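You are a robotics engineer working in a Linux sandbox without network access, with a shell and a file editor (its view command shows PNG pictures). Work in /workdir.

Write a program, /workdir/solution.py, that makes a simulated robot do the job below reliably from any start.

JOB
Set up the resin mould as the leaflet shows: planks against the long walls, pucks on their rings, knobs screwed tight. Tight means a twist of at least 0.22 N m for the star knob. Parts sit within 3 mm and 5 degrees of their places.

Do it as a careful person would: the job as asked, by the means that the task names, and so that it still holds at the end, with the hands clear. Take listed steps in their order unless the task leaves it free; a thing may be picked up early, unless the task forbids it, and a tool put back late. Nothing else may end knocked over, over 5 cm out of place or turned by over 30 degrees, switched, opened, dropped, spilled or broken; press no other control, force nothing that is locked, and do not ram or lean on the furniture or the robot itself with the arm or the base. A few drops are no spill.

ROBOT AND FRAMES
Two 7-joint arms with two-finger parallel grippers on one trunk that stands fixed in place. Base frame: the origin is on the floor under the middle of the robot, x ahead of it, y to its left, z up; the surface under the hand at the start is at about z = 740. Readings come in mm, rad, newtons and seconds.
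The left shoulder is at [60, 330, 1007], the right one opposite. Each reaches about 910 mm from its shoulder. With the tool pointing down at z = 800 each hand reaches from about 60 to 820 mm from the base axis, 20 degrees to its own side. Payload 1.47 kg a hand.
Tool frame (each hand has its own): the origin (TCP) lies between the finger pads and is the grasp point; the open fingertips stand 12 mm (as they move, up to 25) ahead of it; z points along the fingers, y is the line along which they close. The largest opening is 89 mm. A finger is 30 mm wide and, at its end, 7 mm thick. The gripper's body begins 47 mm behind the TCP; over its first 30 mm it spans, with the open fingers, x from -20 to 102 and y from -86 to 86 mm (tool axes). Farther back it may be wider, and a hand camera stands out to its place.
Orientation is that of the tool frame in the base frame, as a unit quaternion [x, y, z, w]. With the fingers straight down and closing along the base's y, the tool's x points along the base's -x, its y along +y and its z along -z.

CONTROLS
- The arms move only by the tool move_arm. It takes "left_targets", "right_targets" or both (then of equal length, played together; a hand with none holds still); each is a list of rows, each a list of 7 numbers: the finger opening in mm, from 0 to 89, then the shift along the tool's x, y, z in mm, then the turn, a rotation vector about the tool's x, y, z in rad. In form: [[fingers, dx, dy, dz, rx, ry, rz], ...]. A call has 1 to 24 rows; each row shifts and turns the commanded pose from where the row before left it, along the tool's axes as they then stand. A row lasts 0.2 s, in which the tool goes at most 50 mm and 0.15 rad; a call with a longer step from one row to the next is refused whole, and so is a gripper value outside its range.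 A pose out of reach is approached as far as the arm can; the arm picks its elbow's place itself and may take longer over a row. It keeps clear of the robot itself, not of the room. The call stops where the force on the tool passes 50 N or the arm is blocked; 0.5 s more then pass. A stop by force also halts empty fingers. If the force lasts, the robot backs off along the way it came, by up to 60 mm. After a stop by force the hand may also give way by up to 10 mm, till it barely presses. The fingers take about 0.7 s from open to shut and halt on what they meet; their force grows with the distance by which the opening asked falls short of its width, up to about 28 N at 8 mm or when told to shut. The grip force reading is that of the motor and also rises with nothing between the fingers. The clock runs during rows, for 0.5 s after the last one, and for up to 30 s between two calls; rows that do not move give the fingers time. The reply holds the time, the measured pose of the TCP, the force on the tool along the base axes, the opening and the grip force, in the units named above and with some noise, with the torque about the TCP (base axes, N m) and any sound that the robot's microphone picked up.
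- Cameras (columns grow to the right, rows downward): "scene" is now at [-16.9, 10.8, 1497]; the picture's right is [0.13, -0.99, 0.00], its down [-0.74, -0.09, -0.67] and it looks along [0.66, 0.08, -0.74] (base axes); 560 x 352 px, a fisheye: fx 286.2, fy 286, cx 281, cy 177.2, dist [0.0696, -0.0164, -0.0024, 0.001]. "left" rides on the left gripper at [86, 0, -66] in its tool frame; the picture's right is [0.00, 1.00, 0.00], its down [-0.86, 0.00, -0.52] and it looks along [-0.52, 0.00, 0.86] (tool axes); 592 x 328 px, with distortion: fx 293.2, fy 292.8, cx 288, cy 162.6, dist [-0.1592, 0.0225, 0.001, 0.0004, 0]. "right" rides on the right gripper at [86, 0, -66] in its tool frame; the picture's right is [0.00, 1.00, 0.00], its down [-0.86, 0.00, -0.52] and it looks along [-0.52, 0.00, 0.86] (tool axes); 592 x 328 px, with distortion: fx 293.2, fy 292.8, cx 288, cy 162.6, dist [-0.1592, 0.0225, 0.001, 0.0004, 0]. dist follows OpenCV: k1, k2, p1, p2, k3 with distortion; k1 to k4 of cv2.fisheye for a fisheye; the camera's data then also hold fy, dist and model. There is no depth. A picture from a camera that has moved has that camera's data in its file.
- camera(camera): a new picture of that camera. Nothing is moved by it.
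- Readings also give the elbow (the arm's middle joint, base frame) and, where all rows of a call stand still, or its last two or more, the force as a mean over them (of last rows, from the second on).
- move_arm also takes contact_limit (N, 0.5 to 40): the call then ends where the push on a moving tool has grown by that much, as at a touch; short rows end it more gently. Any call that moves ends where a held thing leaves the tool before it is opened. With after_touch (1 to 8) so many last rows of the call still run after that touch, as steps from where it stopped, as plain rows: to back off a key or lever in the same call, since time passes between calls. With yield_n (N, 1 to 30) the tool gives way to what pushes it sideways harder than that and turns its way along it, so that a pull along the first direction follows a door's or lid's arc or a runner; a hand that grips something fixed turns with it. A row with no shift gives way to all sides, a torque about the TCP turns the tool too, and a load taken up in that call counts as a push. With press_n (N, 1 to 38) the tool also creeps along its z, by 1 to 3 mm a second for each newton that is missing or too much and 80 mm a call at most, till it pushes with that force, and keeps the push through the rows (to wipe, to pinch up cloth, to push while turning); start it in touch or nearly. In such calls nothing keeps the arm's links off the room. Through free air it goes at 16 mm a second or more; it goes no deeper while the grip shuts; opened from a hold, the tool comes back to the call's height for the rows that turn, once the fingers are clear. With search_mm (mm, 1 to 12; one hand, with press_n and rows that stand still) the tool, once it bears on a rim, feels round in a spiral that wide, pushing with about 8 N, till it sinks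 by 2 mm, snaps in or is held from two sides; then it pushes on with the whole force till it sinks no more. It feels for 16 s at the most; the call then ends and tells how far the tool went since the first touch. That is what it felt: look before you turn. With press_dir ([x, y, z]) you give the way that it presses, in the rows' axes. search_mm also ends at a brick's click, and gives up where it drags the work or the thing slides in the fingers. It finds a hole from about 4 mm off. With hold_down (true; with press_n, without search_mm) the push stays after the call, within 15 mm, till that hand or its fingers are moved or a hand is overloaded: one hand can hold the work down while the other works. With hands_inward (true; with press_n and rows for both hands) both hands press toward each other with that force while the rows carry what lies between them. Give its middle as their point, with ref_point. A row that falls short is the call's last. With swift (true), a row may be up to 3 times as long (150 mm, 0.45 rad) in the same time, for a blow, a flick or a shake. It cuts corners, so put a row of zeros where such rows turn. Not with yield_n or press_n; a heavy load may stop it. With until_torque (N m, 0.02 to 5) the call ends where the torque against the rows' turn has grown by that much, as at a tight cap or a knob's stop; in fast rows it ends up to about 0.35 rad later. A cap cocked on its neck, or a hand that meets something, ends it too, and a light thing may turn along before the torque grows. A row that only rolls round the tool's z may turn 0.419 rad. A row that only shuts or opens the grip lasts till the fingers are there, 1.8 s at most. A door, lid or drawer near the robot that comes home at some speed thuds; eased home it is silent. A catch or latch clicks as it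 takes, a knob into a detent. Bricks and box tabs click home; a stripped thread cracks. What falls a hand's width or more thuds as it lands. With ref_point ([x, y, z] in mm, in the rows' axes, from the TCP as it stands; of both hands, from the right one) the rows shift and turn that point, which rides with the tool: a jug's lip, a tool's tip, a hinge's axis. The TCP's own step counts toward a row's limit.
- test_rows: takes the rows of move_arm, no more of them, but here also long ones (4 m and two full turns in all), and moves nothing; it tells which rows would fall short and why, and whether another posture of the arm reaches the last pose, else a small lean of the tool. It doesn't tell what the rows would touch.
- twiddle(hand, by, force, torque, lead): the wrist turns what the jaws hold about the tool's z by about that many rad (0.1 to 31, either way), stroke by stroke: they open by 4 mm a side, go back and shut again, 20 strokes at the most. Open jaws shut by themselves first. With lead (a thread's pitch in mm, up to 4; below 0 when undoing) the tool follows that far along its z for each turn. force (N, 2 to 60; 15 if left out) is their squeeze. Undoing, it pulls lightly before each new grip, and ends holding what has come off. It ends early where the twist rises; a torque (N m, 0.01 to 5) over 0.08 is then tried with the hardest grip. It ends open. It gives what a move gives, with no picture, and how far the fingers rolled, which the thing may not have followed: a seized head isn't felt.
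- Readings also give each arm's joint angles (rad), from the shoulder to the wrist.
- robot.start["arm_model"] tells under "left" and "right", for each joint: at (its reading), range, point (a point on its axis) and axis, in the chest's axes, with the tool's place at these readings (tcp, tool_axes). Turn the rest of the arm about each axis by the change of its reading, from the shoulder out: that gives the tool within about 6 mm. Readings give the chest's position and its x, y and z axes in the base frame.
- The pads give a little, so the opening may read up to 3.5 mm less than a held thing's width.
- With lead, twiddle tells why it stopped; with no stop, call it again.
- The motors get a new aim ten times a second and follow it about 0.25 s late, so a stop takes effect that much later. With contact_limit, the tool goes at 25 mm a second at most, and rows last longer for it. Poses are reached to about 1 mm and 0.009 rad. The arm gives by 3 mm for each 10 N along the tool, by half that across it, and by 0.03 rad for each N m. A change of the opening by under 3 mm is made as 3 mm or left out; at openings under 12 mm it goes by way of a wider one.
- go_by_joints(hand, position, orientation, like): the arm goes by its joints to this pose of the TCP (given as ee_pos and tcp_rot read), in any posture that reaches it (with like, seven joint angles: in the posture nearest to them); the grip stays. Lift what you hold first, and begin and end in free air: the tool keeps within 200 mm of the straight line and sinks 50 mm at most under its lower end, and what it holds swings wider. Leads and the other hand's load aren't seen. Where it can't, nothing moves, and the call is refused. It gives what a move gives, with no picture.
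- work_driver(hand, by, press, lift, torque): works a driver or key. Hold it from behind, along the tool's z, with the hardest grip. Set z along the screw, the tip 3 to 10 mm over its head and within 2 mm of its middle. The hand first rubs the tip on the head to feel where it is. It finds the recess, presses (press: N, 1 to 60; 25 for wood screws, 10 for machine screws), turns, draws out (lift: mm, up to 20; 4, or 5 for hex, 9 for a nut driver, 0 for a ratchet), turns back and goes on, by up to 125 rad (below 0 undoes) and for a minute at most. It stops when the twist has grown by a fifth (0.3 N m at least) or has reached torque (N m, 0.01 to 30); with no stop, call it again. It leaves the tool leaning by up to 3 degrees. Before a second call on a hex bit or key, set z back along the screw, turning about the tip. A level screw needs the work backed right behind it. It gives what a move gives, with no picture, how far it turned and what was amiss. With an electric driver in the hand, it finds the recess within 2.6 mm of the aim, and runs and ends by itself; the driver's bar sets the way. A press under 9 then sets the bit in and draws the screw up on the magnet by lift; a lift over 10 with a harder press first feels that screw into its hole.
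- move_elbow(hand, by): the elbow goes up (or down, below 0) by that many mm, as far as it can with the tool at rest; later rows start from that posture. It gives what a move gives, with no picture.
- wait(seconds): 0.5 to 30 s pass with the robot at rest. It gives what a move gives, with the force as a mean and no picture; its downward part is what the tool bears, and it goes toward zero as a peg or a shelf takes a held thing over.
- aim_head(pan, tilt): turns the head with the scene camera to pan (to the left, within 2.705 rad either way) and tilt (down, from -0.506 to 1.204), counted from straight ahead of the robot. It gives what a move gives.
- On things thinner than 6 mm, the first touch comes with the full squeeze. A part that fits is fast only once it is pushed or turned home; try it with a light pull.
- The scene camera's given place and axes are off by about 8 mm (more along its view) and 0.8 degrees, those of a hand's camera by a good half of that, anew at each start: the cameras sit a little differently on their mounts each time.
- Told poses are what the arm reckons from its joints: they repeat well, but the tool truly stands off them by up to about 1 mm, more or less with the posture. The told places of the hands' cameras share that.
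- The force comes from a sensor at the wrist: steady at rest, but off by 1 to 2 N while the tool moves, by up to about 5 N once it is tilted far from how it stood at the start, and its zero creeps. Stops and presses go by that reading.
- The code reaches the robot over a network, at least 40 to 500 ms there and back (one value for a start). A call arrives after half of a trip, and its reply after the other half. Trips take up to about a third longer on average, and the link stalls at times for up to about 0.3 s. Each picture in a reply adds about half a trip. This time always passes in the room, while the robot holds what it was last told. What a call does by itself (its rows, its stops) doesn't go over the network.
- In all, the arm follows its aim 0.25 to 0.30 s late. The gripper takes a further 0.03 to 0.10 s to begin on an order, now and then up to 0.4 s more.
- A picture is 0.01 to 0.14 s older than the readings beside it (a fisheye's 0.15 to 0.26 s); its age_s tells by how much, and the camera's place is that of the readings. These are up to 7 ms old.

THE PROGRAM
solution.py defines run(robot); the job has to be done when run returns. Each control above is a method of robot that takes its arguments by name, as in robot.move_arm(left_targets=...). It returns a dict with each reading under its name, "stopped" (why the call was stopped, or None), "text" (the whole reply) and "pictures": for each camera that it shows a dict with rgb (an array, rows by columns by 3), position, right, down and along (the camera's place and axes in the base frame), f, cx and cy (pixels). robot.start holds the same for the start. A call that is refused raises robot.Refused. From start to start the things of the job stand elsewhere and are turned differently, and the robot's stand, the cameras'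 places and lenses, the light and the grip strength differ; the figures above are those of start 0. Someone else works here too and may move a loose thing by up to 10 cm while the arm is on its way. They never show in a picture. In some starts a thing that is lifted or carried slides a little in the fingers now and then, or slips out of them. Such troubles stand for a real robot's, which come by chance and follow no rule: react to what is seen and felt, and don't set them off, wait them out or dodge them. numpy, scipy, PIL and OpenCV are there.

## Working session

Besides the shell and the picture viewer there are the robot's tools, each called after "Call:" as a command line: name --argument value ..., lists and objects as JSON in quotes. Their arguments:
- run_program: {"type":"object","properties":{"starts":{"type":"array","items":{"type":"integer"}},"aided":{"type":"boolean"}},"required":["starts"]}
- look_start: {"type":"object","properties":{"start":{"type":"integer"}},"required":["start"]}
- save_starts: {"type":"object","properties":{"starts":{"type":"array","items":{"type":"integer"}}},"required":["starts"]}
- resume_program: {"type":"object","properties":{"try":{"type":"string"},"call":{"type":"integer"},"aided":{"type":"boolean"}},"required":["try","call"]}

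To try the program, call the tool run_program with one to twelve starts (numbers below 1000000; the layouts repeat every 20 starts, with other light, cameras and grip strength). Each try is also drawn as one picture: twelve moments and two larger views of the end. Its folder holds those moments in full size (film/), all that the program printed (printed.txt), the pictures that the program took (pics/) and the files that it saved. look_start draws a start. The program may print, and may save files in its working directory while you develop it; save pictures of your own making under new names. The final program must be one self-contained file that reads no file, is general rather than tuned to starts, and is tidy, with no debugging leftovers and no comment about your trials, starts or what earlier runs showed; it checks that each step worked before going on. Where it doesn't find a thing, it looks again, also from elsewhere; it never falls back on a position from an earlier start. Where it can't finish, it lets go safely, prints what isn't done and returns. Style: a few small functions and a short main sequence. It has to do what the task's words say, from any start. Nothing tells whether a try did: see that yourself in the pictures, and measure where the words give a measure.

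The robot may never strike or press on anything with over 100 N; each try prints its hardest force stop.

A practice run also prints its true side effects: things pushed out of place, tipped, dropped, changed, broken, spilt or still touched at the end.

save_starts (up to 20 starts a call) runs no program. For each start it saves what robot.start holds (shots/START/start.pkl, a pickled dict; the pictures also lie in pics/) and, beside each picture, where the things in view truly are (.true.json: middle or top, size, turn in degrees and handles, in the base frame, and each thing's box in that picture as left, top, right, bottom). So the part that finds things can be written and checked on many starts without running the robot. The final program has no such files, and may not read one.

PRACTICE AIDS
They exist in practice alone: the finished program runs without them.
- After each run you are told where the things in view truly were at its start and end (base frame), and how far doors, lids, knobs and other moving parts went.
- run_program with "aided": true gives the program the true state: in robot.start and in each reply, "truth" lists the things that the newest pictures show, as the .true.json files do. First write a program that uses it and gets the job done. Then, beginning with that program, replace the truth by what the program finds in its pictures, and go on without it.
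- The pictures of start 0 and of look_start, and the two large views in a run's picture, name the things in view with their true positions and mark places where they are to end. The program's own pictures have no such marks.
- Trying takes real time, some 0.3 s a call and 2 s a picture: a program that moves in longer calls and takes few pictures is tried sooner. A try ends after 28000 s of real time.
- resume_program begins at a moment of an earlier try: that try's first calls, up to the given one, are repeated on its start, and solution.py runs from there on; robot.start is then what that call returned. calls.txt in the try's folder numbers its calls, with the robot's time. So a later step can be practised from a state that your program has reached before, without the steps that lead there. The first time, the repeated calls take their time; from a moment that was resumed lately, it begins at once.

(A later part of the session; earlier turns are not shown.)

```bash
cd /workdir; cat dev/p1*.py dev/p2*.py
```

```text
"""Sets up the resin mould: walls, planks, bow tie, pucks, clamp bars and star knobs, in the leaflet's order.

Lengths are in mm and angles in degrees. A pose is a 4x4 matrix. A part's frame lies in the middle of its
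underside, x along its length. The hand's frame is the tool's, turned so that z points up to the wrist.
"""
from contextlib import suppress
from dataclasses import dataclass, field, replace
from functools import cached_property
from itertools import islice, product

import cv2
import numpy as np
from numpy.linalg import inv, norm
from scipy import ndimage
from scipy.spatial.transform import Rotation

TABLE = 740.0


class Trouble(Exception):
    """An attempt at a step failed."""


# ---------------------------------------------------------------- poses and boxes

def frame(x=0.0, y=0.0, z=0.0, yaw=0.0, pitch=0.0, roll=0.0):
    pose = np.eye(4)
    pose[:3, :3] = Rotation.from_euler("ZYX", [yaw, pitch, roll], degrees=True).as_matrix()
    pose[:3, 3] = x, y, z
    return pose


def numbers(pose):
    """The arguments of frame() that give this pose."""
    return np.r_[pose[:3, 3], Rotation.from_matrix(pose[:3, :3]).as_euler("ZYX", degrees=True)]


def apply(pose, points):
    return np.asarray(points, float) @ pose[:3, :3].T + pose[:3, 3]


def wrap(angle):
    return (angle + 180.0) % 360.0 - 180.0


def unit(vectors):
    return vectors / (norm(vectors, axis=-1, keepdims=True) + 1e-12)


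def box(x0, x1, y0, y1, z0, z1):
    """A box, as the matrix that maps the cube from -1 to 1 onto it."""
    middle = frame((x0 + x1) / 2, (y0 + y1) / 2, (z0 + z1) / 2)
    return middle @ np.diag([abs(x1 - x0) / 2, abs(y1 - y0) / 2, abs(z1 - z0) / 2, 1])


def gap(some, others):
    """The least distance between two sets of boxes, below 0 where they overlap."""
    a, b = np.broadcast_arrays(np.array(some)[:, None], np.array(others)[None])
    sides = np.concatenate([a[..., :3, :3], b[..., :3, :3]], -1).swapaxes(-1, -2)
    crossed = np.cross(sides[..., :3, None, :], sides[..., None, 3:, :]).reshape(*a.shape[:2], 9, 3)
    axes = unit(np.concatenate([sides, crossed + 1e-6], -2))
    apart = np.abs(axes @ (a - b)[..., :3, 3:]).sum(-1) - np.abs(axes @ sides.swapaxes(-1, -2)).sum(-1)
    return apart.max(-1).min()


def hidden(points, eye, boxes):
    """Which of the points a box hides from the eye."""
    result = np.zeros(len(points), bool)
    for to_cube in map(inv, boxes):
        start = apply(to_cube, eye)
        step = apply(to_cube, points) - start + 1e-9
        low, high = (-1 - start) / step, (1 - start) / step
        enter, leave = np.minimum(low, high).max(1), np.maximum(low, high).min(1)
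        result |= (enter < leave) & (enter < 0.995) & (leave > 0)
    return result


def tip_reach(opening):
    """How far the fingertips stand ahead of the grasp point."""
    return np.sqrt(55.0 ** 2 - (opening / 2 - 9) ** 2) - 30


def hand_boxes(opening):
    """Pads, finger backs, knuckles and links, then the gripper's body and its camera."""
    pad, tip = opening / 2, -tip_reach(opening)
    finger = [(15, 0, 7, 0, 38), (12, 7, 13.5, 10, 38), (15, 0, 18, 38, 55), (9, 18, 52, 54, 95)]
    boxes = [box(-x, x, side * (pad + y0), side * (pad + y1), tip + z0, tip + z1)
             for x, y0, y1, z0, z1 in finger for side in (1, -1)]
    return np.array(boxes + [box(-22, 32, -56, 56, 47, 80), box(-56, 40, -56, 56, 78, 250),
                             box(70, 104, -18, 18, 58, 110)])


# ---------------------------------------------------------------- the parts

def rectangle(length, width):
    return np.array([(1, -1), (1, 1), (-1, 1), (-1, -1)]) * (length / 2, width / 2)


def circle(radius, x=0.0, y=0.0, lobes=0.0):
    angle = np.linspace(0, 2 * np.pi, 48, endpoint=False)
    return (radius + lobes * np.cos(6 * angle))[:, None] * np.c_[np.cos(angle), np.sin(angle)] + (x, y)


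def plank_outline(right, left):
    """The straight edge, and the live edge with its widths at even steps to the right and left of the pocket."""
    stations = np.linspace(119.3, 10.5, len(right))
    return np.vstack([[(119.3, -26)], np.c_[stations, right], [(14.7, 7.3), (-14.7, 7.3)],
                      np.c_[-stations[::-1], left], [(-119.3, -26)]])


@dataclass(eq=False)
class Kind:
    name: str
    outline: np.ndarray         # of the top face, anticlockwise
    height: float
    colour: tuple               # ranges of purple, blue and brightness against the table's green
    turn: int = 180             # the least turn that leaves it unchanged
    foot: float = 0.0           # the height at which its sides end
    plain: bool = True          # whether its sides have the colour of its top
    holes: list = field(default_factory=list)
    lie: np.ndarray = field(default_factory=frame)      # its pose in the part's frame

    @property
    def half(self):
        return self.outline.max(0)


RED = (0.58, 9), (-9, -0.15), (-9, 9)
WHITE = (0.15, 0.6), (-0.28, 0.15), (0.2, 9)
SLOT = np.array([(132.5, 6), (132.5, 2), (119.5, 2), (119.5, 6)])
GROOVE = np.array([(82.5, 144.5), (69.5, 144.5), (69.5, 132.5)])
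GROOVES = np.vstack([GROOVE, GROOVE[::-1] * (-1, 1), -GROOVE, GROOVE[::-1] * (1, -1)])
RINGS = [circle(14.5, x, -6) for x in (68, -68)]
BASE = Kind("base", rectangle(240, 320), 18, WHITE, plain=False, holes=[GROOVES, rectangle(139, 239)])
LEAFLET = Kind("leaflet", rectangle(420, 30), 0, WHITE)
LONG_WALL = Kind("long wall", np.vstack([[(144, -6), (144, 6)], SLOT, SLOT[::-1] * (-1, 1), [(-144, 6), (-144, -6)]]),
                 41.3, RED, turn=360)
SHORT_WALL = Kind("short wall", rectangle(147, 12), 41.3, RED)
PALE_PLANK = Kind("pale plank", plank_outline([15, 14.3, 13.6, 15.6, 18.6, 21, 25.8, 26.2, 25.6, 26],
                                              [25.4, 24.6, 20.7, 19.2, 19.1, 18.3, 18.5, 19.3, 18.7, 19]),
                  20, ((0.1, 0.55), (-0.9, -0.22), (0.33, 9)), turn=360, plain=False, holes=RINGS)
DARK_PLANK = Kind("dark plank", plank_outline([18.6, 19.8, 19.1, 19, 19.1, 18.6, 19.8, 21.7, 24.1, 26],
                                              [25.5, 26.4, 26, 24.5, 21.5, 17.2, 15, 13.7, 13.3, 15]),
                  20, ((0.25, 0.9), (-1.0, -0.18), (-9, 0.4)), turn=360, plain=False, holes=RINGS)
BOW_TIE = Kind("bow tie", np.array([(36, -14), (36, 14), (0, 6), (-36, 14), (-36, -14), (0, -6)]), 16,
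               ((0.45, 9), (-9, -0.3), (-9, 0.5)))
PUCK = Kind("puck", circle(13.3), 17, ((-9, 9), (0.35, 9), (-9, 9)), turn=15, foot=0.8)
BAR = Kind("clamp bar", rectangle(244, 28), 14, ((0.22, 0.65), (-0.2, 0.2), (0.05, 9)), plain=False,
           holes=[circle(4.8, x) for x in (105, -105)])
KNOB = Kind("star knob", circle(15.9, lobes=-1.7), 21, ((0.15, 0.75), (-0.3, 0.3), (-9, -0.1)),
            turn=60, foot=8.0, holes=[circle(5.15)[4::8]])
WALLS, PLANKS = (LONG_WALL, SHORT_WALL), (PALE_PLANK, DARK_PLANK)
FALLEN = {wall: Kind("lying " + wall.name, rectangle(2 * wall.half[0], 41.5), 11.5, RED) for wall in WALLS}
FALLEN[KNOB] = replace(KNOB, name="tipped star knob", turn=360, lie=frame(-11, 0, 6.8, pitch=49) @ frame(yaw=30))
STUDS = [(x, y) for x in (105, -105) for y in (68, -68)]
STUD_TOP = 81.0


@dataclass(eq=False)
class Part:
    kind: Kind
    pose: np.ndarray
    score: float = 1.0                              # how well the pictures showed it
    fitted: list = field(default_factory=list)      # parts that sit in it, with poses in its frame

    def is_a(self, kind):
        return self.kind in (kind, FALLEN.get(kind))

    def is_raised(self):
        return self.pose[2, 3] > TABLE + 5

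    def members(self):
        return [self] + [Part(part.kind, self.pose @ part.pose) for part in self.fitted]

    def area(self, margin=0.0):
        """The corners of its place on the table."""
        return apply(self.pose, np.c_[rectangle(*2 * (self.kind.half + margin)), np.zeros(4)])[:, :2]

    def covers(self, point):
        return cv2.pointPolygonTest(self.area().astype(np.float32), tuple(point), False) > 0

    def lies_within(self, outline):
        """How far its corners lie inside an outline."""
        return min(cv2.pointPolygonTest(outline.astype(np.float32), tuple(corner), True) for corner in self.area())

    def boxes(self):
        x, y = self.kind.half
        if self.kind is LEAFLET:
            facing = frame(yaw=0 if self.pose[:2, 1] @ self.pose[:2, 3] > 0 else 180)
            return [self.pose @ facing @ frame(0, -y, 0, roll=-22) @ box(-x, x, 0, 6, 0, 300)]
        boxes = [self.kind.lie @ box(-x, x, -y, y, 0, self.kind.height)]
        if self.kind is BASE:
            boxes += [box(x - 4, x + 4, y - 4, y + 4, 0, STUD_TOP) for x, y in STUDS]
        return list(self.pose @ np.array(boxes + boxes_of(self.fitted)))


def boxes_of(parts):
    return [b for part in parts for b in part.boxes()]


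# ---------------------------------------------------------------- seeing

ON_TABLE = np.array([4, 4, 0, 2.5, 0, 0])       # how far a first guess at a pose may be off, in frame()'s terms
MOUNT = np.array([4, 4, 4, 0.6, 0.6, 0.6])


def camera_pose(data):
    pose = frame(*data["position"])
    pose[:3, :3] = Rotation.from_matrix(np.c_[data["right"], data["down"], data["along"]]).as_matrix()
    return pose


def sample(image, pixels):
    pixels = pixels.astype(np.float32)
    return cv2.remap(image, pixels[..., 0], pixels[..., 1], cv2.INTER_CUBIC, borderMode=cv2.BORDER_REPLICATE)


class Picture:
    def __init__(self, data, pose, hand=None, opening=0.0):
        self.data, self.pose, self.hand = data, pose, hand
        self.rgb = data["rgb"].astype(np.float32)
        self.light = 330 * (self.rgb / 255) ** 1.5
        self.fingers = [] if hand is None else list(hand @ hand_boxes(opening)[:8])

    def project(self, points, shift=np.eye(4)):
        """The pixels of points, with the camera shifted on its mount."""
        local, k = apply(inv(self.pose @ shift), points), self.data["dist"]
        flat = local[..., :2] / np.maximum(local[..., 2:], 1e-3)
        r2 = np.clip((flat ** 2).sum(-1, keepdims=True), 1e-12, 100)
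        if self.data["model"] == "fisheye":
            angle = np.arctan(np.sqrt(r2))
            flat = flat * angle * np.polyval([*k[::-1], 1], angle ** 2) / np.sqrt(r2)
        else:
            skew = np.array([k[3], k[2]])
            flat = flat * (np.polyval([k[4], k[1], k[0], 1], r2) + 2 * (flat @ skew)[..., None]) + r2 * skew
        return flat * (self.data["f"], self.data["fy"]) + (self.data["cx"], self.data["cy"])

    def sees(self, points, boxes=()):
        pixels = self.project(points)
        seen = ((pixels > 3) & (pixels < np.array(self.rgb.shape[1::-1]) - 4)).all(1)
        seen[seen] = ~hidden(points[seen], self.pose[:3, 3], self.fingers + list(boxes))
        return seen

    @cached_property
    def green(self):
        red, green, blue = cv2.split(cv2.blur(self.rgb, (3, 3)))
        return (red * blue < 0.84 * green ** 2) & (green > red) & (green > 0.88 * blue) & (green > 35)

    @cached_property
    def colours(self):
        """How much more purple, blue and bright each pixel is than the table's green around it."""
        logs = np.log(cv2.GaussianBlur(self.rgb, (0, 0), 0.6) + 2)
        sums = np.dstack([logs, np.ones(logs.shape[:2])]) * self.green[..., None]
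        sums = cv2.GaussianBlur(sums, (0, 0), 40) + 0.02 * sums.mean((0, 1)) + 1e-9
        return (logs - sums[..., :3] / sums[..., 3:]) @ np.array([(1, -2, 1), (-1, 0, 1), (1 / 3, 1 / 3, 1 / 3)]).T

    def shows(self, kind, points):
        """How well the picture has the kind's colour at these points, from 0 to 1."""
        low, high = np.array(kind.colour).T
        match = np.clip(0.5 + np.minimum(self.colours - low, high - self.colours).min(2) / 0.1, 0, 1)
        return ndimage.map_coordinates(match, self.project(points).T[::-1], order=1)

    def edge_profiles(self, pixels, normals, reach):
        """The strength of edges across each pixel, at half-pixel steps up to reach on either side."""
        across = np.arange(-reach - 0.5, reach + 0.6, 0.5)[:, None] * normals[:, None]
        along = normals[:, None, ::-1] * (1, -1)
        strip = sum(sample(self.light, pixels[:, None] + across + step * along) for step in (-1.2, 0, 1.2)) / 3
        return norm(strip[:, 2:] - strip[:, :-2], axis=2)


def rim(outline, spacing):
    """Evenly spread points on an outline and its directions there."""
    corners = np.vstack([outline, outline[:1]])
    lengths = np.r_[0, np.cumsum(norm(np.diff(corners, axis=0), axis=1))]
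    count = round(lengths[-1] / spacing)
    stations = (np.arange(count) + 0.5) * lengths[-1] / count
    side = np.searchsorted(lengths, stations) - 1
    directions = unit(corners[side + 1] - corners[side])
    return corners[side] + (stations - lengths[side])[:, None] * directions, directions


def visible_edges(picture, part, boxes):
    """Points on the part's edges that the picture should show and their directions, in the part's frame."""
    points, directions, spacing = [], [], 3.0 if part.kind.half[1] > 100 else 1.5
    for kind, pose in [(part.kind, part.kind.lie)] + [(other.kind, other.pose) for other in part.fitted]:
        eye = apply(inv(part.pose @ pose), picture.pose[:3, 3])
        for outline, z in [(kind.outline, kind.foot)] + [(o, kind.height) for o in [kind.outline] + kind.holes]:
            at, along = rim(outline, spacing)
            shown = (((eye[:2] - at) * along[:, ::-1] * (1, -1)).sum(1) > 0.15 * eye[2]) | (z == kind.height)
            points.append(apply(pose, np.c_[at, np.full(len(at), z)])[shown])
            directions.append(along[shown] @ pose[:3, :2].T)
    points, directions = np.vstack(points), np.vstack(directions)
    seen = picture.sees(apply(part.pose, points), boxes)
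    return points[seen], directions[seen]


def edge_evidence(picture, part, state, boxes, reach):
    """For points on a part's edges: the edge profile across each, by how many pixels each entry of the state
    shifts it, and whether it runs along the part."""
    def pixels(state, points):
        return picture.project(apply(part.pose @ frame(*state[:6]), points), frame(*state[6:]))

    points, directions = visible_edges(picture, replace(part, pose=part.pose @ frame(*state[:6])), boxes)
    at = pixels(state, points)
    normals = unit(pixels(state, points + 0.1 * directions) - at)[:, ::-1] * (1, -1)
    slopes = [((pixels(state + 0.01 * step, points) - at) * normals).sum(1) / 0.01 for step in np.eye(12)]
    profiles = picture.edge_profiles(at, normals, reach) if len(at) else np.zeros((0, 4 * reach + 1))
    return profiles, np.array(slopes).T, np.abs(directions[:, 0]) > 0.7


def best_guess(profiles, slopes, weights, spread):
    """The state that lays most model edges on edges of the picture, by a narrowing random search."""
    random, best = np.random.default_rng(0), np.zeros(12)
    rows, middle = random.choice(len(profiles), 300, p=weights), profiles.shape[1] // 2
    for scale in (1.3, 0.7, 0.35, 0.18, 0.08):
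        smooth = ndimage.gaussian_filter1d(profiles / (profiles + 20), 0.5 + 3 * scale, axis=1)
        smooth[:, [0, -1]] = 0
        guesses = best + random.normal(size=(2500, 12)) * spread * scale
        columns = np.clip(np.rint(2 * guesses @ slopes[rows].T).astype(int) + middle, 0, 2 * middle)
        best = guesses[(smooth[rows, columns].mean(1) - 0.002 * ((guesses / spread) ** 2).sum(1)).argmax()]
    return best


def align(pictures, part, spread, boxes=(), mount=np.zeros(6)):
    """Fits a part's edges to pictures. Gives its pose, the share of its edges found and the camera's shift."""
    state, spread, share = np.zeros(12), np.r_[spread, mount] + 1e-4, 0.0
    for reach in (40, 3, 2, 2, 2):
        evidence = [edge_evidence(picture, part, state, boxes, reach) for picture in pictures]
        profiles, slopes, lengthwise = map(np.concatenate, zip(*evidence))
        if len(profiles) < 15:
            return part.pose, 0.0, np.eye(4)
        votes = 1 / (np.where(lengthwise, lengthwise.sum(), (~lengthwise).sum()) + 20)
        if reach == 40:
            state = best_guess(profiles, slopes, votes / votes.sum(), spread)
            continue
        peak = profiles[:, 1:-1].argmax(1) + 1
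        before, top, after = (profiles[np.arange(len(peak)), peak + i] for i in (-1, 0, 1))
        offset = (peak + 0.5 * (before - after) / np.minimum(before - 2 * top + after, -1e-6)) / 2 - reach
        sharp = (top >= np.maximum(before, after)) & (top > 5)
        offset, change = np.where(sharp, offset, 0), np.zeros(12)
        trust = 60 * len(pictures) * votes * sharp * top / (top + 20)
        for _ in range(5):
            weight = trust / (1 + ((offset - slopes @ change) / (0.2 * reach)) ** 2)
            change = np.linalg.solve(slopes.T * weight @ slopes + np.diag(spread ** -2),
                                     slopes.T * weight @ offset - state / spread ** 2)
        state = state + change
        share = np.average(sharp & (np.abs(offset - slopes @ change) < 1.0), weights=votes)
    return part.pose @ frame(*state[:6]), share, frame(*state[6:])


def colour_fit(pictures, part, boxes):
    """How much better the pictures show a part's colour on its top than around it, 1 at best."""
    on, around = [], []
    for picture, member in product(pictures, part.members()):
        points, directions = rim(member.kind.outline, 4.0)
        for shown, offset, z in (on, -3, member.kind.height + 0.5), (around, 5, 1):
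            probes = np.c_[points + offset * directions[:, ::-1] * (1, -1), np.full(len(points), z)]
            probes = apply(member.pose @ member.kind.lie, probes)
            shown.extend(picture.shows(member.kind, probes[picture.sees(probes, boxes + part.boxes())]))
    return sum(on) / (len(on) + 1) - sum(around) / (len(around) + 1)


def refine(pictures, part, boxes):
    """Fits a resting part to pictures, whichever way it is turned. Gives it anew, with a score for the fit."""
    spread = ON_TABLE * (1.3, 1.3, 0, max(1, 150 / part.kind.half[0]), 0, 0)
    fits = [align(pictures, Part(part.kind, part.pose @ frame(yaw=turn)), spread, boxes)
            for turn in range(0, part.kind.turn, 30 if part.kind.half[0] < 20 else 180)]
    pose, share, _ = max(fits, key=lambda fit: fit[1])
    return Part(part.kind, pose, score=(share + colour_fit(pictures, Part(part.kind, pose), boxes)) / 2)


def table_outline(picture):
    """The corners of the green table top."""
    green = ndimage.binary_opening(picture.green, iterations=2)
    _, labels, stats, _ = cv2.connectedComponentsWithStats(green.astype(np.uint8))
    green &= stats[labels, cv2.CC_STAT_AREA] > 500
    cells = np.mgrid[0:1400:5, -1200:1200:5, TABLE:TABLE + 1].reshape(3, -1).T
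    cells = cells[picture.sees(cells)]
    column, row = np.rint(picture.project(cells)).astype(int).T
    if green[row, column].sum() < 1000:
        raise Trouble("the table is not in sight")
    return cv2.convexHull(cells[green[row, column], :2].astype(np.float32))[:, 0]


class Finder:
    """Lays pictures onto a grid on the table and finds parts there by their colour and outline."""

    def __init__(self, pictures, area, known=(), boxes=(), level=TABLE):
        self.pictures, self.step = pictures, 3.0 if pictures[0].hand is None else 2.0
        corner = area.min(0) - 240
        grid = np.zeros(((area.max(0) + 240 - corner) / self.step).astype(int), np.uint8)
        cv2.fillConvexPoly(grid, ((area - corner) / self.step)[:, ::-1].astype(np.int32), 1)
        self.shape, self.index = grid.shape, np.flatnonzero(grid)
        self.cells = np.c_[np.argwhere(grid) * self.step + corner, np.full(len(self.index), level)]
        self.free = np.ones(len(self.cells), bool)
        self.seen = [picture.sees(self.cells + (0, 0, 15), boxes) for picture in pictures]
        for part in known:
            self.strike_out(part)

    def strike_out(self, part):
        self.free &= (np.abs(apply(inv(part.pose), self.cells)[:, :2]) > part.kind.half + 3).any(1)
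        if part.kind in (BASE, LEAFLET) and self.pictures[0].hand is None:
            self.free &= ~hidden(self.cells, self.pictures[0].pose[:3, 3], part.boxes())

    def template(self, kind, yaws):
        """The grid steps to probes inside and outside the outline at each turn, and the probes' weights."""
        points, directions = rim(kind.outline, max(4.0, kind.half[0] / 20))
        outward = directions[:, ::-1] * (1, -1)
        weights = 1 + np.abs(outward[:, 0]) * (kind.half[0] / kind.half[1] - 1) / 4
        depth = np.resize([4, max(4, kind.half.min() / 8)], len(points))[:, None] * outward
        probes = np.vstack([points - depth, points + 1.5 * depth]) / self.step
        steps = [np.rint(probes @ frame(yaw=yaw)[:2, :2].T).astype(int) @ (self.shape[1], 1) for yaw in yaws]
        return steps, np.r_[weights, -0.6 * weights] / weights.sum()

    def find(self, kind, count, yaws=()):
        levels, match = np.linspace(kind.foot, kind.height, 3) if kind.plain else [kind.height], 0.0045
        for picture, seen in zip(self.pictures, self.seen):
            match += seen * np.min([picture.shows(kind, self.cells + (0, 0, z)) for z in levels], axis=0)
        match /= sum(self.seen) + 0.01
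        grid, found = np.full(np.prod(self.shape), 0.3, np.float32), []
        yaws = yaws or np.arange(0, kind.turn, min(260 / kind.half[0], 15))
        steps, weights = self.template(kind, yaws)
        while len(found) < count and (match * self.free > 0.5).any():
            grid[self.index] = np.where(self.free, match, 0.3)
            starts = np.flatnonzero(match * self.free > 0.5)
            starts = np.random.default_rng(0).permutation(starts)[:2500]
            scores = np.array([grid[self.index[starts, None] + step] @ weights for step in steps])
            if scores.max() < 0.45:
                break
            yaw, start = np.unravel_index(scores.argmax(), scores.shape)
            found.append(Part(kind, frame(*self.cells[starts[start]], yaws[yaw]), score=scores.max()))
            self.strike_out(found[-1])
        return found


def fit_mount(pictures, base, mount):
    """Fits the base and a hand camera's mount to its pictures. Gives the share of edges found and both poses."""
    def remount(mount):
        for picture in pictures:
            picture.pose = picture.hand @ mount
        return mount

    remount(mount)
    found = Finder(pictures, base.area(55)).find(BASE, 1, [numbers(base.pose)[3]])
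    pose, outline = (found + [base])[0].pose, replace(BASE, holes=[])
    for kind, spread in (outline, 1), (outline, 0.6), (BASE, 0.4), (BASE, 0.4):
        pose, share, shift = align(pictures, Part(kind, pose), ON_TABLE * (spread, spread, 0, 0.4, 0, 0), mount=MOUNT)
        mount = remount(mount @ shift)
    return share, pose, mount
```

```bash
cd /workdir; cat dev/p3*.py dev/p4*.py dev/p5*.py
```

```text
# ---------------------------------------------------------------- the arms

FLIP = np.diag([1.0, -1.0, -1.0, 1.0])
ELBOW_UP = [-0.6, -0.5, 0.0, 2.4, 0.0, 1.25, 0.0]       # the joints of either arm at rest


class Hand:
    """One arm with its gripper and camera."""

    def __init__(self, robot, side):
        self.robot, self.side, self.sign = robot, side, 1 if side == "left" else -1
        self.shoulder = np.add(robot.start["chest position"], robot.start["arm_model"][side]["point"][0])
        self.read(robot.start)
        self.grip, self.way = 89.0, None        # the opening asked for, and the plan for the part that it holds
        self.given_mount = inv(self.pose) @ camera_pose(robot.start["pictures"][side])
        self.mount = self.given_mount

    def read(self, reply):
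        tool = frame(*reply[self.side + "_ee_pos"])
        tool[:3, :3] = Rotation.from_quat(reply[self.side + "_tcp_rot"]).as_matrix()
        self.pose = tool @ FLIP
        self.joints = np.array(reply[self.side + "_joint angles"])
        self.opening = reply[self.side + "_opening"]
        self.force = np.array(reply[self.side + "_ft_force"])
        self.torque = np.array(reply[self.side + "_torque"])
        return reply["stopped"]

    def bearing(self, pose):
        x, y = pose[:2, 3] - self.shoulder[:2]
        return np.degrees(np.arctan2(y, x))

    def twist(self, pose):
        """The turn of the last joint: 0 with the camera pointing away from the shoulder."""
        return wrap(np.degrees(np.arctan2(pose[1, 0], pose[0, 0])) - self.bearing(pose))

    def slack(self, pose):
        """How far a pose lies within the arm's stretch and the wrist's ranges, below 0 if it is out of reach."""
        up = pose[:3, 2]
        wrist = pose[:3, 3] + 247 * up - self.shoulder
        wrist -= 76 * unit(wrist - up * (wrist @ up))
        span, out = norm(wrist), unit(wrist * (1, 1, 0))
        spread = np.arccos(np.clip((351 ** 2 + span ** 2 - 298 ** 2) / (2 * 351 * span), -1, 1))
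        bend = np.degrees(np.arctan2(up[2], -up @ out) + np.arcsin(wrist[2] / span) - spread) - 12.7
        return min(643 - span, span - 200, 2 * (bend - 12), 2 * (162 - abs(self.twist(pose))))

    def follow(self, poses, **options):
        """Passes through the poses, one a row, and tells why it stopped early."""
        rows = []
        for before, after in zip([self.pose] + poses, poses):
            step = FLIP @ inv(before) @ after @ FLIP
            rows.append(np.r_[self.grip, step[:3, 3], Rotation.from_matrix(step[:3, :3]).as_rotvec()].tolist())
        for first in range(0, len(rows), 24):
            stopped = self.read(self.robot.move_arm(**{self.side + "_targets": rows[first:first + 24]}, **options))
            if stopped:
                return stopped
        return None

    def path(self, start, end, step=40.0, turn=7.5):
        """Poses on the straight way between two, turning the way round that the last joint allows."""
        twist = self.twist(start)
        if start is self.pose:
            last = np.degrees(self.joints[6]) * self.sign
            twist = last + wrap(twist - last)
        change = numbers(end) - numbers(start)
        change[3] = self.twist(end) + self.bearing(end) - twist - self.bearing(start)
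        count = int(max(norm(change[:3]) / step, norm(change[3:]) / turn)) + 1
        return [frame(*numbers(start) + change * (i + 1) / count) for i in range(count)]

    def move(self, pose, step=40.0, turn=7.5, **options):
        return self.follow(self.path(self.pose, pose, step, turn), **options)

    def press(self, poses):
        """Passes through the poses while it bears down with 5 N."""
        down = FLIP[:3, :3] @ self.pose[:3, :3].T @ (0, 0, -1)
        return self.follow(poses, press_n=5, press_dir=down.tolist())

    def straighten(self, rest):
        """Brings the elbow back over the line from shoulder to hand, where the arm reaches best."""
        if np.abs(self.joints - ELBOW_UP).max() > 0.6:
            turn = Rotation.from_matrix((rest @ FLIP)[:3, :3]).as_quat()
            self.read(self.robot.go_by_joints(hand=self.side, position=rest[:3, 3].tolist(),
                                              orientation=turn.tolist(), like=ELBOW_UP))

    def set_fingers(self, opening):
        self.grip = float(opening)
        self.follow([self.pose])

    def boxes(self):
        return list(self.pose @ hand_boxes(self.opening))

    def look(self):
        self.read(self.robot.wait(seconds=0.5))
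        data = self.robot.camera(camera=self.side)["pictures"][self.side]
        pose = self.pose.copy()
        pose[:3, :3] = (camera_pose(data) @ inv(self.given_mount))[:3, :3]
        return Picture(data, pose @ self.mount, pose, self.opening)


# ---------------------------------------------------------------- choosing a grasp

# For each kind: how high above its underside the fingers may end, and how far from its middle they may hold it.
HOLDS = {LONG_WALL: ((14, 24), (0, 45, 92)), SHORT_WALL: ((12, 22), (8, 25)), PALE_PLANK: ((3,), (0,)),
         DARK_PLANK: ((3,), (0,)), BOW_TIE: ((2.5,), (0,)), PUCK: ((2.5,), (0,)), BAR: ((2,), (32,)),
         KNOB: ((6,), (0,)), FALLEN[LONG_WALL]: ((2,), (-30, -55)), FALLEN[SHORT_WALL]: ((2,), (-45,)),
         FALLEN[KNOB]: ((9,), (0,))}
TILTS = 0, 10, 20, 30, 40
CARRY = 97.0                # the height over the table at which a carried part clears the studs


@dataclass
class Plan:
    cost: float
    hand: Hand
    part: Part
    grasp: np.ndarray       # the hand's pose in the part's frame
    opening: float          # of the fingers before they grasp; 0 if they only drag the part
    start: np.ndarray       # the part's pose before and after, in the turn that suits the grasp
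    goal: np.ndarray
    final: bool = True


def width(kind):
    return {BOW_TIE: 19, PUCK: 28, KNOB: 32, FALLEN[KNOB]: 35.5}.get(kind, 2 * kind.half[1])


def grasps(kind):
    """Poses of the hand on a part, each with a cost; a tilted hand reaches farther."""
    floors, offsets = HOLDS[kind]
    flips = (0, 180) if kind in (LONG_WALL, *PLANKS) else (0,)
    for flip, floor, offset, tilt in product(flips, floors, offsets, TILTS):
        middle, angle = (floor + kind.height) / 2, np.radians(tilt)
        to_tip = (middle - floor - 15 * np.sin(angle)) / np.cos(angle)
        grasp = frame(yaw=flip) @ frame(offset, 0, middle, pitch=-tilt) @ frame(z=tip_reach(width(kind)) - to_tip)
        if to_tip > -3:
            yield tilt / 10 + 0.5 * floors.index(floor) + 2 * offsets.index(offset), grasp


def fingertips(height, heading, tilt):
    """The pose of the hand whose closed fingertips reach down to a height."""
    return frame(z=height + 15 * np.sin(np.radians(tilt)), yaw=heading, pitch=-tilt) @ frame(z=tip_reach(0))


def raised(pose, height):
    return frame(z=height) @ pose


def leaned(pose, angle, pivot):
    """A wall's pose when it leans to one side about a line at this height."""
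    return pose @ frame(z=pivot + abs(angle) / 10, roll=angle) @ frame(z=-pivot)


def hover(pose, grasp):
    """The hand's pose when it carries a part over this pose."""
    return raised(pose, max(TABLE + CARRY - pose[2, 3], 42)) @ grasp


def best_turn(hand, step, pose, grasp, opening, obstacles, sweep=0):
    """Of a pose's turns by a step, the one in which the hand is most at ease, with its cost."""
    options = [(np.inf, pose)]
    for turn in range(0, 360, step):
        turned = pose @ frame(yaw=turn)
        at = turned @ grasp
        swung = [turned @ frame(yaw=yaw) @ grasp for yaw in {-sweep, sweep}]
        slack = min(map(hand.slack, swung + [hover(turned, grasp)]))
        if slack > 4:
            room = gap(at @ hand_boxes(opening), obstacles)
            cost = max(0, 35 - slack) / 4 + max(0, 6 - room) ** 2 / 3 + (abs(hand.twist(at)) / 110) ** 2
            options.append((cost if room > -3 else np.inf, turned))
    return min(options, key=lambda option: option[0])


def cheapest(plans):
    return min((way for way in plans if way.cost < np.inf), key=lambda way: way.cost, default=None)


def plan(hands, part, goals, obstacles):
    """The cheapest way to take a part to one of the goals in one grasp, or None. Each goal comes with a cost."""
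    kind, plans = part.kind, []
    takes = [(12, 0, 0), (7, 0, 1.5)] + ([(14, 9, 12), (14, -9, 12)] if kind in WALLS else [])
    for hand, (cost, grasp), (extra, goal) in product(hands, grasps(kind), goals):
        sweep = 36 if kind is KNOB and goal[2, 3] > TABLE + 65 else 0
        put, end = best_turn(hand, kind.turn, goal, grasp, width(kind) + 7, obstacles, sweep)
        for margin, lean, penalty in takes if put < np.inf else ():
            opening = width(kind) + margin
            take, start = best_turn(hand, kind.turn, leaned(part.pose, lean, 28), grasp, opening, obstacles)
            total = cost + put + take + penalty + extra + norm((hand.pose - part.pose)[:2, 3]) / 300
            plans.append(Plan(total, hand, part, grasp, opening, start, end))
    return cheapest(plans)


def plan_lift(hands, part, obstacles):
    return plan(hands, part, [(0, raised(part.pose, 55))], obstacles)


def plan_with_rest(hands, part, goals, obstacles, places):
    """The first leg of the cheapest way to a goal that sets the part down once and grasps it anew."""
    def legs():
        for place in places[:160]:
            first = plan(hands, part, [(0, place)], obstacles)
            second = first and plan(hands, Part(part.kind, place), goals, obstacles)
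            if second:
                yield replace(first, cost=first.cost + second.cost, final=False)

    return cheapest(islice(legs(), 6))


def plan_drag(hands, part, obstacles, ground):
    """The shortest pull under closed fingertips that leaves room to grasp a part, or None."""
    def room(pose):
        return gap(Part(part.kind, raised(pose, 3)).boxes(), obstacles)

    def pulls(shift):
        for hand, tilt in product(hands, TILTS[:3]):
            tips = fingertips(part.kind.height, 0, tilt)
            cost, start = best_turn(hand, 30, part.pose, tips, 0, obstacles)
            if hand.slack(shift @ start @ tips) > 10 and gap(shift @ start @ tips @ hand_boxes(0), obstacles) > 0:
                yield Plan(cost + tilt, hand, part, tips, 0.0, start, shift @ start)

    for distance, heading in product((15, 30, 55, 90, 130, 180), (0, 180, 90, 270, 45, 135, 225, 315)):
        direction = (part.pose @ frame(yaw=heading))[:3, 0]
        shifts = [frame(*direction * d) for d in np.linspace(0, distance, 10)]
        moved, rooms = Part(part.kind, shifts[-1] @ part.pose), [room(shift @ part.pose) for shift in shifts]
        if moved.lies_within(ground) > 10 and min(rooms) > min(rooms[0], 2) - 1:
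            lift, pull = plan_lift(hands, moved, obstacles), cheapest(pulls(shifts[-1]))
            if lift and lift.cost < 14 and pull:
                return pull
    return None


# ---------------------------------------------------------------- the bench

STOCK = {LONG_WALL: 2, SHORT_WALL: 2, PALE_PLANK: 1, DARK_PLANK: 1, BAR: 2, LEAFLET: 1, BOW_TIE: 1, PUCK: 4, KNOB: 4}


class Bench:
    """The robot's hands and what it knows of the table and the things on it."""

    def __init__(self, robot):
        self.robot, self.hands = robot, [Hand(robot, side) for side in ("left", "right")]
        self.table = self.base = self.scene = None
        self.head_shift = np.eye(4)
        self.loose = []         # things that are not fitted
        self.phantoms = []      # what looked like a part from afar and wasn't there at a close look
        self.misses = 0         # how many grasps in a row have failed

    def other(self, hand):
        return self.hands[hand is self.hands[0]]

    def obstacles(self, but=None):
        base = replace(self.base, fitted=[part for part in self.base.fitted if part is not but])
        return boxes_of(part for part in [base] + self.loose if part is not but)

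    def travel(self, hand, pose, load=()):
        """Takes a hand from one raised pose to another, by a way that stays in reach and off the leaflet."""
        leaflet, boxes = boxes_of(p for p in self.loose if p.kind is LEAFLET), np.array([*hand_boxes(89), *load])

        def route(back):
            stops = [frame(*back * unit(hand.shoulder - end[:3, 3])) @ end for end in (hand.pose, pose) if back]
            return [p for leg in zip([hand.pose] + stops, stops + [pose]) for p in hand.path(*leg)]

        def margin(poses):
            room = min(gap(p @ boxes, leaflet) for p in poses) if leaflet else np.inf
            return min(room - 15, *map(hand.slack, poses), 0)

        if hand.follow(max(map(route, (0, 60, 120, 180)), key=margin)):
            raise Trouble(f"the {hand.side} hand was stopped on its way")
        if norm(hand.pose[:3, 3] - pose[:3, 3]) > 6:
            hand.move(pose)

    def park(self, hand):
        rest = frame(340, 520 * hand.sign, 1000, 35 * hand.sign)
        if norm(hand.pose[:3, 3] - rest[:3, 3]) > 20:
            self.travel(hand, rest)
        hand.straighten(rest)

    def overview(self):
        """Takes a picture of the whole table, with both hands out of the way."""
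        for hand in self.hands:
            self.park(hand)
        self.robot.wait(seconds=0.5)
        data = self.robot.camera(camera="scene")["pictures"]["scene"]
        self.scene = Picture(data, camera_pose(data) @ self.head_shift)

    def find_base(self):
        for base in Finder([self.scene], self.table).find(BASE, 1):
            pose = align([self.scene], base, ON_TABLE)[0]
            self.base = Part(BASE, pose @ frame(yaw=0 if pose[0, 0] > 0 else 180))
            return
        raise Trouble("the base is not in sight")

    def fit_base(self, picture, shift, spreads):
        """The base with its parts, fitted to a picture from a shifted pose, with the share of its edges found."""
        base = replace(self.base, pose=self.base.pose @ shift)
        for spread in spreads:
            base.pose, base.score, _ = align([picture], base, ON_TABLE * spread, boxes_of([base] + self.loose))
        return base

    def track_base(self, picture, shifts=(0,)):
        """Follows the base to where a picture clearly shows it, and tells whether it does."""
        base = self.fit_base(picture, frame(), [0.4])
        if base.score < 0.7 or len(shifts) > 1:
            fits = [self.fit_base(picture, frame(x, y), [2, 0.5]) for x, y in product(shifts, shifts)]
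            base = max([replace(base, score=base.score + 0.12)] + fits, key=lambda fit: fit.score)
        seen = base.score > 0.8 or base.score + colour_fit([picture], base, boxes_of(self.loose)) > 1.2
        self.base.pose = base.pose if seen else self.base.pose
        return seen

    def survey(self):
        """Finds the loose things on the table anew in the overview."""
        finder = Finder([self.scene], self.table, [self.base] + self.phantoms, boxes_of(self.hands))
        self.loose = [part for part in self.loose if part.is_raised()]
        for kind, count in STOCK.items():
            self.loose += finder.find(kind, count - sum(part.is_a(kind) for part in self.loose + self.base.fitted))

    def search(self, kind):
        """Looks over the table with the hands' cameras for a part that the overview doesn't show."""
        self.phantoms.clear()
        for hand, (x, y, heading) in product(self.hands, ((300, 130, 0), (400, 430, 0), (680, 380, 150))):
            self.park(self.other(hand))
            picture = self.view(hand, (x, y * hand.sign, TABLE), heading * hand.sign, distance=330)
            found = Finder([picture], self.table, [self.base] + self.loose, self.obstacles()).find(kind, 1)
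            if found:
                self.loose += found
                return found
        raise Trouble(f"no {kind.name} is in sight")

    def is_bare(self, part):
        """Whether the overview shows nothing but the table at a part's place."""
        x, y = part.kind.half + 10
        pixels = self.scene.project(apply(part.pose, np.mgrid[-x:x:5, -y:y:5, 0:1].reshape(3, -1).T))
        return (~ndimage.map_coordinates(self.scene.green, pixels.T[::-1], order=0)).sum() < 12

    def resting_places(self, part, in_base=True):
        """Free places for a part on the base's floor and on the table, the roomiest and nearest first."""
        kind, obstacles, rated = part.kind, self.obstacles(but=part), []
        for x, yaw in product((-25, 25), (90, -90)) if in_base and kind in WALLS else ():
            pose = self.base.pose @ frame(x, 0, BASE.height, yaw)
            if gap(Part(kind, raised(pose, 13)).boxes(), obstacles) > 12:
                rated.append((0, pose))
        for x, y, yaw in product(range(-260, 100, 60), range(-480, 481, 60), range(0, kind.turn, 45)):
            place = Part(kind, self.base.pose @ frame(x, y, 0, yaw))
            room = min(gap(place.boxes(), obstacles), place.lies_within(self.table) - 18)
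            if room > 12:
                distance = norm(place.pose[:2, 3] - (350, self.base.pose[1, 3]))
                rated.append((distance + 6 * max(0, 50 - room) + 600 * (not self.is_bare(place)), place.pose))
        return [pose for _, pose in sorted(rated, key=lambda entry: entry[0])]

    def view(self, hand, point, heading, tilt=0.0, distance=260.0):
        """A picture of a point, from as near to the wanted place as the arm reaches."""
        pose = frame(yaw=hand.bearing(frame(*point)) + heading, pitch=-tilt)
        pose[:3, 3] = point - apply(pose, apply(hand.mount, (0, 0, distance)))
        while hand.slack(pose) < 20 and norm(pose[:2, 3] - hand.shoulder[:2]) > 450:
            pose[:2, 3] -= 10 * unit(pose[:2, 3] - hand.shoulder[:2])
        self.travel(hand, pose)
        return hand.look()

    def calibrate(self, hand):
        """Finds how the hand's camera sits on its mount, and where exactly the base is."""
        views = (-135, 0, 0), (-50, 60, 0), (-50, -60, 0), (0, 0, 30), (60, -50, 0), (140, 50, 0)
        pictures = [self.view(hand, apply(self.base.pose, (-20, y, 18)), heading, tilt) for heading, y, tilt in views]
        self.park(hand)
        for guess in np.vstack([np.zeros(6), np.random.default_rng(0).normal(size=(11, 6)) * MOUNT]):
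            share, pose, mount = fit_mount(pictures, self.base, hand.given_mount @ frame(*guess))
            if share > 0.85:
                self.base.pose, hand.mount = pose, mount
                return
        raise Trouble(f"the {hand.side} camera's pictures of the base don't agree")

    def get_ready(self):
        """Finds the table and the base, and calibrates all three cameras on the base."""
        self.robot.aim_head(pan=0.0, tilt=0.93)
        self.overview()
        self.table = table_outline(self.scene)
        self.find_base()
        self.survey()
        for hand in self.hands:
            self.calibrate(hand)
        self.head_shift = self.head_shift @ align([self.scene], self.base, np.zeros(6), mount=2 * MOUNT)[2]
        self.scene.pose = camera_pose(self.scene.data) @ self.head_shift
        self.table = table_outline(self.scene)
```

```bash
cd /workdir; cat dev/p6*.py dev/p7*.py
```

```text
# ---------------------------------------------------------------- taking a part

HELD, SLID = np.array([0.8, 0.4, 0.3, 0.3, 0.2, 0.3]), np.array([1.5, 0.5, 3.5, 0.4, 2, 0.5])


def identify(bench, pictures, part, kind):
    """Finds a part again near its place, upright or fallen over."""
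    others, boxes = [other for other in bench.loose if other is not part], bench.obstacles(but=part)
    fits = [refine(pictures, part, boxes)]
    if fits[0].score < 0.8:
        for posture in filter(None, (kind, FALLEN.get(kind))):
            finder = Finder(pictures, part.area(60), others, boxes, part.pose[2, 3])
            fits += [refine(pictures, found, boxes) for found in finder.find(posture, 1)]
    best = max(fits, key=lambda fit: fit.score - 0.07 * (fit.kind is not kind))
    if best.score < 0.55:
        bench.loose.remove(part)
        bench.phantoms.append(part)
        raise Trouble(f"the {kind.name} is not where it was seen")
    part.kind, part.pose = best.kind, best.pose
    bench.loose = [part] + [other for other in others if other.kind is LEAFLET or not part.covers(other.pose[:2, 3])]


def look_at(bench, hand, part, kind, above):
    """Measures a part and its neighbours from above it; a long part also from over one of its ends."""
    along = unit(above[:3, 0] * (1, 1, 0))
    ends = [frame(*shift * along) @ above for shift in (-130, 75) if part.kind.half[0] > 100]
    pictures = []
    for pose in sorted(ends, key=hand.slack)[-1:] + [above]:
        bench.travel(hand, pose)
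        pictures.append(hand.look())
    for other in bench.loose:
        if other is not part and other.kind is not LEAFLET and gap(other.boxes(), part.boxes()) < 40:
            fit = refine(pictures, other, bench.obstacles(but=other))
            other.pose = fit.pose if fit.score > 0.6 else other.pose
    identify(bench, pictures, part, kind)


def choose_way(bench, part, goals):
    """Plans the next thing to do with a part: take it to a goal, set it right or nearer, or drag it clear."""
    hands, obstacles = bench.hands, bench.obstacles(but=part)
    way = plan_lift(hands, part, obstacles)
    if not way or bench.misses > 1:
        way = plan_drag(hands, part, obstacles, bench.base.area() if part.is_raised() else bench.table) or way
    if way and way.opening and part.kind in STOCK:
        way = plan(hands, part, goals, obstacles) or plan_with_rest(hands, part, goals, obstacles,
                                                                    bench.resting_places(part))
    if not way:
        raise Trouble(f"no way to take the {part.kind.name} to its place")
    return way


def approach(bench, part, kind, goals):
    """Closes in on a part, looking at it until the plan holds."""
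    way = choose_way(bench, part, goals)
    for _ in range(4):
        hand, expected = way.hand, part.pose
        bench.park(bench.other(hand))
        hand.grip = way.opening
        look_at(bench, hand, part, kind, hover(way.start, way.grasp))
        way = choose_way(bench, part, goals)
        if way.hand is hand and norm((part.pose - expected)[:2, 3]) < 25:
            hand.grip = way.opening
            bench.travel(hand, hover(way.start, way.grasp))
            return way
    raise Trouble(f"the {kind.name} keeps changing its place")


def drag(bench, way):
    """Presses the closed fingertips onto a part and draws it along."""
    hand, tips = way.hand, way.start @ way.grasp
    hand.set_fingers(0)
    hand.move(raised(tips, 35), step=20)
    hand.move(raised(tips, -3), step=2.5, contact_limit=3)
    hand.press([hand.pose] * 6)
    hand.press(hand.path(hand.pose, way.goal @ inv(way.start) @ hand.pose, step=8))
    hand.move(hover(way.goal, way.grasp), step=20)
    way.part.pose, bench.misses = way.goal @ inv(way.start) @ way.part.pose, 0


def close_on(way):
    """Goes the last bit to a part with care and grasps it."""
    hand, kind = way.hand, way.part.kind
    if hand.move(way.start @ way.grasp, step=5, contact_limit=4):
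        raise Trouble(f"the fingers met something on their way to the {kind.name}")
    hand.set_fingers(0)
    if not -5 < hand.opening - width(kind) < 2.5:
        raise Trouble(f"the fingers missed the {kind.name}")
    x, _, z, _, pitch, _ = numbers(inv(way.start @ way.grasp) @ hand.pose)
    way.grasp, hand.way = way.grasp @ frame(x, 0, z, pitch=pitch), way


def pick_up(bench, way):
    hand, part = way.hand, way.part
    hand.move(raised(way.start, part.kind.height + 11) @ way.grasp)
    bench.misses += 1
    close_on(way)
    bench.misses = 0
    if part.is_raised() and hand.move(raised(hand.pose, 10), step=2.5, contact_limit=8) and hand.opening > 5:
        hand.way = None
        raise Trouble(f"the {part.kind.name} is stuck")
    if hand.move(hover(way.start, way.grasp), step=20) or hand.opening < 5:
        raise Trouble(f"the {part.kind.name} slipped out")


def measure_grasp(way):
    """Looks how a part sits in the fingers: as it was grasped, unless the picture shows that it has slid down."""
    picture, part = way.hand.look(), way.part
    held = picture.hand @ inv(way.grasp)
    pose, share, _ = align([picture], Part(part.kind, held), HELD)
    slid_pose, slid_share, _ = align([picture], Part(part.kind, raised(held, -4)), SLID)
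    if way.hand.opening < 5 or max(share, slid_share) < (0.3 if part.kind is KNOB else 0.5):
        raise Trouble(f"the {part.kind.name} is not in the fingers as it should be")
    part.pose = slid_pose if slid_share > share + 0.17 and slid_pose[2, 3] < held[2, 3] + 2 else pose
    way.grasp = inv(part.pose) @ picture.hand
    return picture


def carry(bench, way, pose):
    bench.travel(way.hand, pose, Part(way.part.kind, inv(way.grasp)).boxes())


def let_go(way):
    way.hand.way, way.part.pose = None, way.goal
    way.hand.set_fingers(way.hand.opening + 6.5)
    way.hand.move(hover(way.goal, way.grasp), step=20)


def set_down(bench, way):
    carry(bench, way, hover(way.goal, way.grasp))
    way.hand.move(raised(way.goal, 20) @ way.grasp, step=20)
    way.hand.move(raised(way.goal, -4) @ way.grasp, step=2.5, contact_limit=2.5)
    let_go(way)


def put_aside(bench, way):
    """Sets a held part down where it came from, or else on a free place on the table."""
    part, obstacles = way.part, bench.obstacles(but=way.part)
    home = frame(*numbers(way.start)[:2], TABLE, numbers(way.start)[3])
    free = way.start[2, 3] < TABLE + 5 and gap(Part(part.kind, home).boxes(), obstacles) > 5
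    for place in ([home] if free else []) + bench.resting_places(part, in_base=False):
        cost, way.goal = best_turn(way.hand, part.kind.turn, place, way.grasp, width(part.kind) + 7, obstacles)
        if cost < 14:
            return set_down(bench, way)
    raise Trouble(f"no place is free for the {part.kind.name}")


def roll_upright(bench, way, kind):
    """Sets a tipped knob down with the hand tilted so far that it stands."""
    way.part.kind, way.grasp = kind, inv(way.part.kind.lie) @ way.grasp
    put_aside(bench, way)


def stand_up(bench, way, kind):
    """Hands a lying wall over to the other hand, which sets it down upright."""
    giver, taker = way.hand, bench.other(way.hand)
    upright = frame(z=6, roll=90 * giver.sign) @ frame(z=-21)
    x, _, _, _, pitch, _ = numbers(way.grasp)
    grasp = frame(x + 90, 0, 38)
    middle = frame(440, 0, TABLE + 130, roll=-45 * giver.sign) @ frame(-x - 45, 0, -6)
    carry(bench, way, middle @ way.grasp)
    measure_grasp(way)
    pose = way.part.pose @ upright
    second = Plan(0, taker, Part(kind, pose), grasp, 34, pose, pose)
    taker.grip = second.opening
    bench.travel(taker, second.start @ frame(z=150) @ grasp)
    taker.move(second.start @ frame(z=40) @ grasp, step=20)
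    close_on(second)
    opening = width(way.part.kind) + 12
    way.part.kind, second.part, giver.way = kind, way.part, None
    giver.set_fingers(opening)
    giver.move(giver.pose @ frame(z=120), step=20)
    bench.park(giver)
    put_aside(bench, second)


# ---------------------------------------------------------------- fitting a part

# For each kind: how high over its seat the close fit begins, the slant at which its end under the camera goes in
# first, how far short of its place and how deep that end goes in, and how far it then pushes on.
FITS = {LONG_WALL: (6, 2, 2.5, 5, 0.8), SHORT_WALL: (42, 4, 1.8, 7, 1.2), PALE_PLANK: (36, 2, 4, 6, 1.0),
        DARK_PLANK: (36, 2, 4, 6, 1.0), BOW_TIE: (10, 5, 0.8, 4, 0), BAR: (26, 2, 0, 5, 0), KNOB: (12, 0, 0, 5, 0),
        PUCK: (0, 0, 0, 0, 0)}


def circling(middle, radius, count=16):
    """Poses that go round a pose in a widening circle and come back to it."""
    angles, radii = np.radians(np.arange(count) * 45), radius * np.linspace(0.5, 1, count)
    return [frame(r * np.cos(a), r * np.sin(a)) @ middle for r, a in zip(radii, angles)] + [middle]


def feel_in(hand, target, short):
    """Lowers a held part till it is little short of a pose, feeling round whenever it lands on a rim."""
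    for radius in (1.3, 1.8, 2.5, None):
        stopped = hand.move(target, step=2.5, turn=0.6, contact_limit=2.5)
        height = hand.pose[2, 3] - target[2, 3]
        if not stopped or height < short:
            return True
        if radius:
            hand.follow(circling(frame(*target[:2, 3] - hand.pose[:2, 3], -1.2) @ hand.pose, radius))
    return False


def press_home(hand, target):
    """Presses a held part down to its seat, feeling round if it stays high."""
    if hand.pose[2, 3] > target[2, 3] + 10:
        hand.move(raised(target, 8), step=4, contact_limit=8)
    for radius in (0, 1.3, 2.0, 2.6):
        hand.press(circling(hand.pose, radius, 16 if radius else 8))
        if hand.pose[2, 3] < target[2, 3] + 1:
            return
    if hand.pose[2, 3] > target[2, 3] + 4.5:
        raise Trouble("the part doesn't go home")


def centre_on(hand, target):
    """Shifts a part that rests on its seat sideways to a pose."""
    for _ in range(4):
        error = (target - hand.pose)[:2, 3]
        if norm(error) > 0.6:
            hand.move(frame(*error) @ hand.pose)


def fit_in(way):
    """Lowers a held part into its place, one end first."""
    kind = way.part.kind
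    entry, slant, short, dip, push = FITS[kind]
    lead = way.goal @ frame(yaw=0 if way.grasp[0, 0] > 0 else 180) @ frame(kind.half[0])

    def at(x, z, pitch):
        return lead @ frame(x, 0, z, pitch=pitch) @ inv(lead) @ way.goal @ way.grasp

    hand = way.hand
    hand.move(at(-short, entry + 5, slant), step=20)
    if not feel_in(hand, at(-short, entry - dip, slant), max(dip - 3, 2.5)):
        raise Trouble(f"the {kind.name} doesn't go in")
    if kind is PUCK:
        centre_on(hand, at(0, 0, 0))
    elif kind is not KNOB:
        hand.move(at(push, entry - dip, slant), step=1.5)
        feel_in(hand, at(push, entry - dip, 0), 1.2)
        hand.move(at(0, entry - dip, 0))
        press_home(hand, at(0, 0, 0))


def push_to_wall(bench, hand, start, goal):
    """Pushes a plank against its wall with the closed fingertips at the middle of its live edge."""
    heading = 0 if hand.pose[:2, 0] @ goal[:2, 0] > 0 else 180
    for tilt in TILTS:
        tips = frame(0, 33) @ fingertips(12.5, heading, tilt)
        if min(hand.slack(goal @ tips), hand.slack(hover(goal, tips))) > 12:
            break
    begin = goal @ frame(0, apply(inv(goal), start[:3, 3])[1] + 2.5)
    hand.grip = 0.0
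    hand.move(hover(begin, tips))
    hand.move(raised(begin, 14) @ tips, step=20)
    if not feel_in(hand, begin @ tips, 3):
        raise Trouble("the fingers don't get in beside the plank")
    hand.move(goal @ frame(0, -1.3) @ tips, step=2.5)
    hand.move(goal @ frame(0, 3) @ tips)
    hand.move(hover(goal @ frame(0, 3), tips), step=20)


def sits(bench, picture, part, place):
    """Whether a picture shows a part in its place."""
    part.pose = bench.base.pose @ place
    if not bench.track_base(picture):
        return False
    spread = np.array([1, 0.25, 3, 0.1, 1.5, 0.3] if part.kind in WALLS else [2, 2, 0.5, 1, 0.3, 0.3])
    part.pose, share, _ = align([picture], Part(part.kind, bench.base.pose @ place), spread, bench.obstacles(but=part))
    error = numbers(inv(bench.base.pose @ place) @ part.pose)
    height = error[2] + np.radians(abs(error[4])) * part.kind.half[0]
    return share > 0.45 and norm(error[:2]) < 2.4 and abs(error[3]) < 4 and height < 4.8


def check(bench, hand, part, place):
    """Makes sure by sight that a part sits in its place. A wall is seen from the side, to tell its height."""
    if part.kind in WALLS:
        bench.travel(hand, frame(*-115 * unit(bench.base.pose[:2, :2] @ place[:2, 3]), 25) @ hand.pose)
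    for _ in range(3):
        if sits(bench, hand.look(), part, place):
            bench.loose.remove(part)
            bench.base.fitted.append(Part(part.kind, place))
            return
        bench.travel(hand, frame(*40 * unit(hand.shoulder - hand.pose[:3, 3])) @ hand.pose)
    raise Trouble(f"the {part.kind.name} doesn't sit in its place")
```

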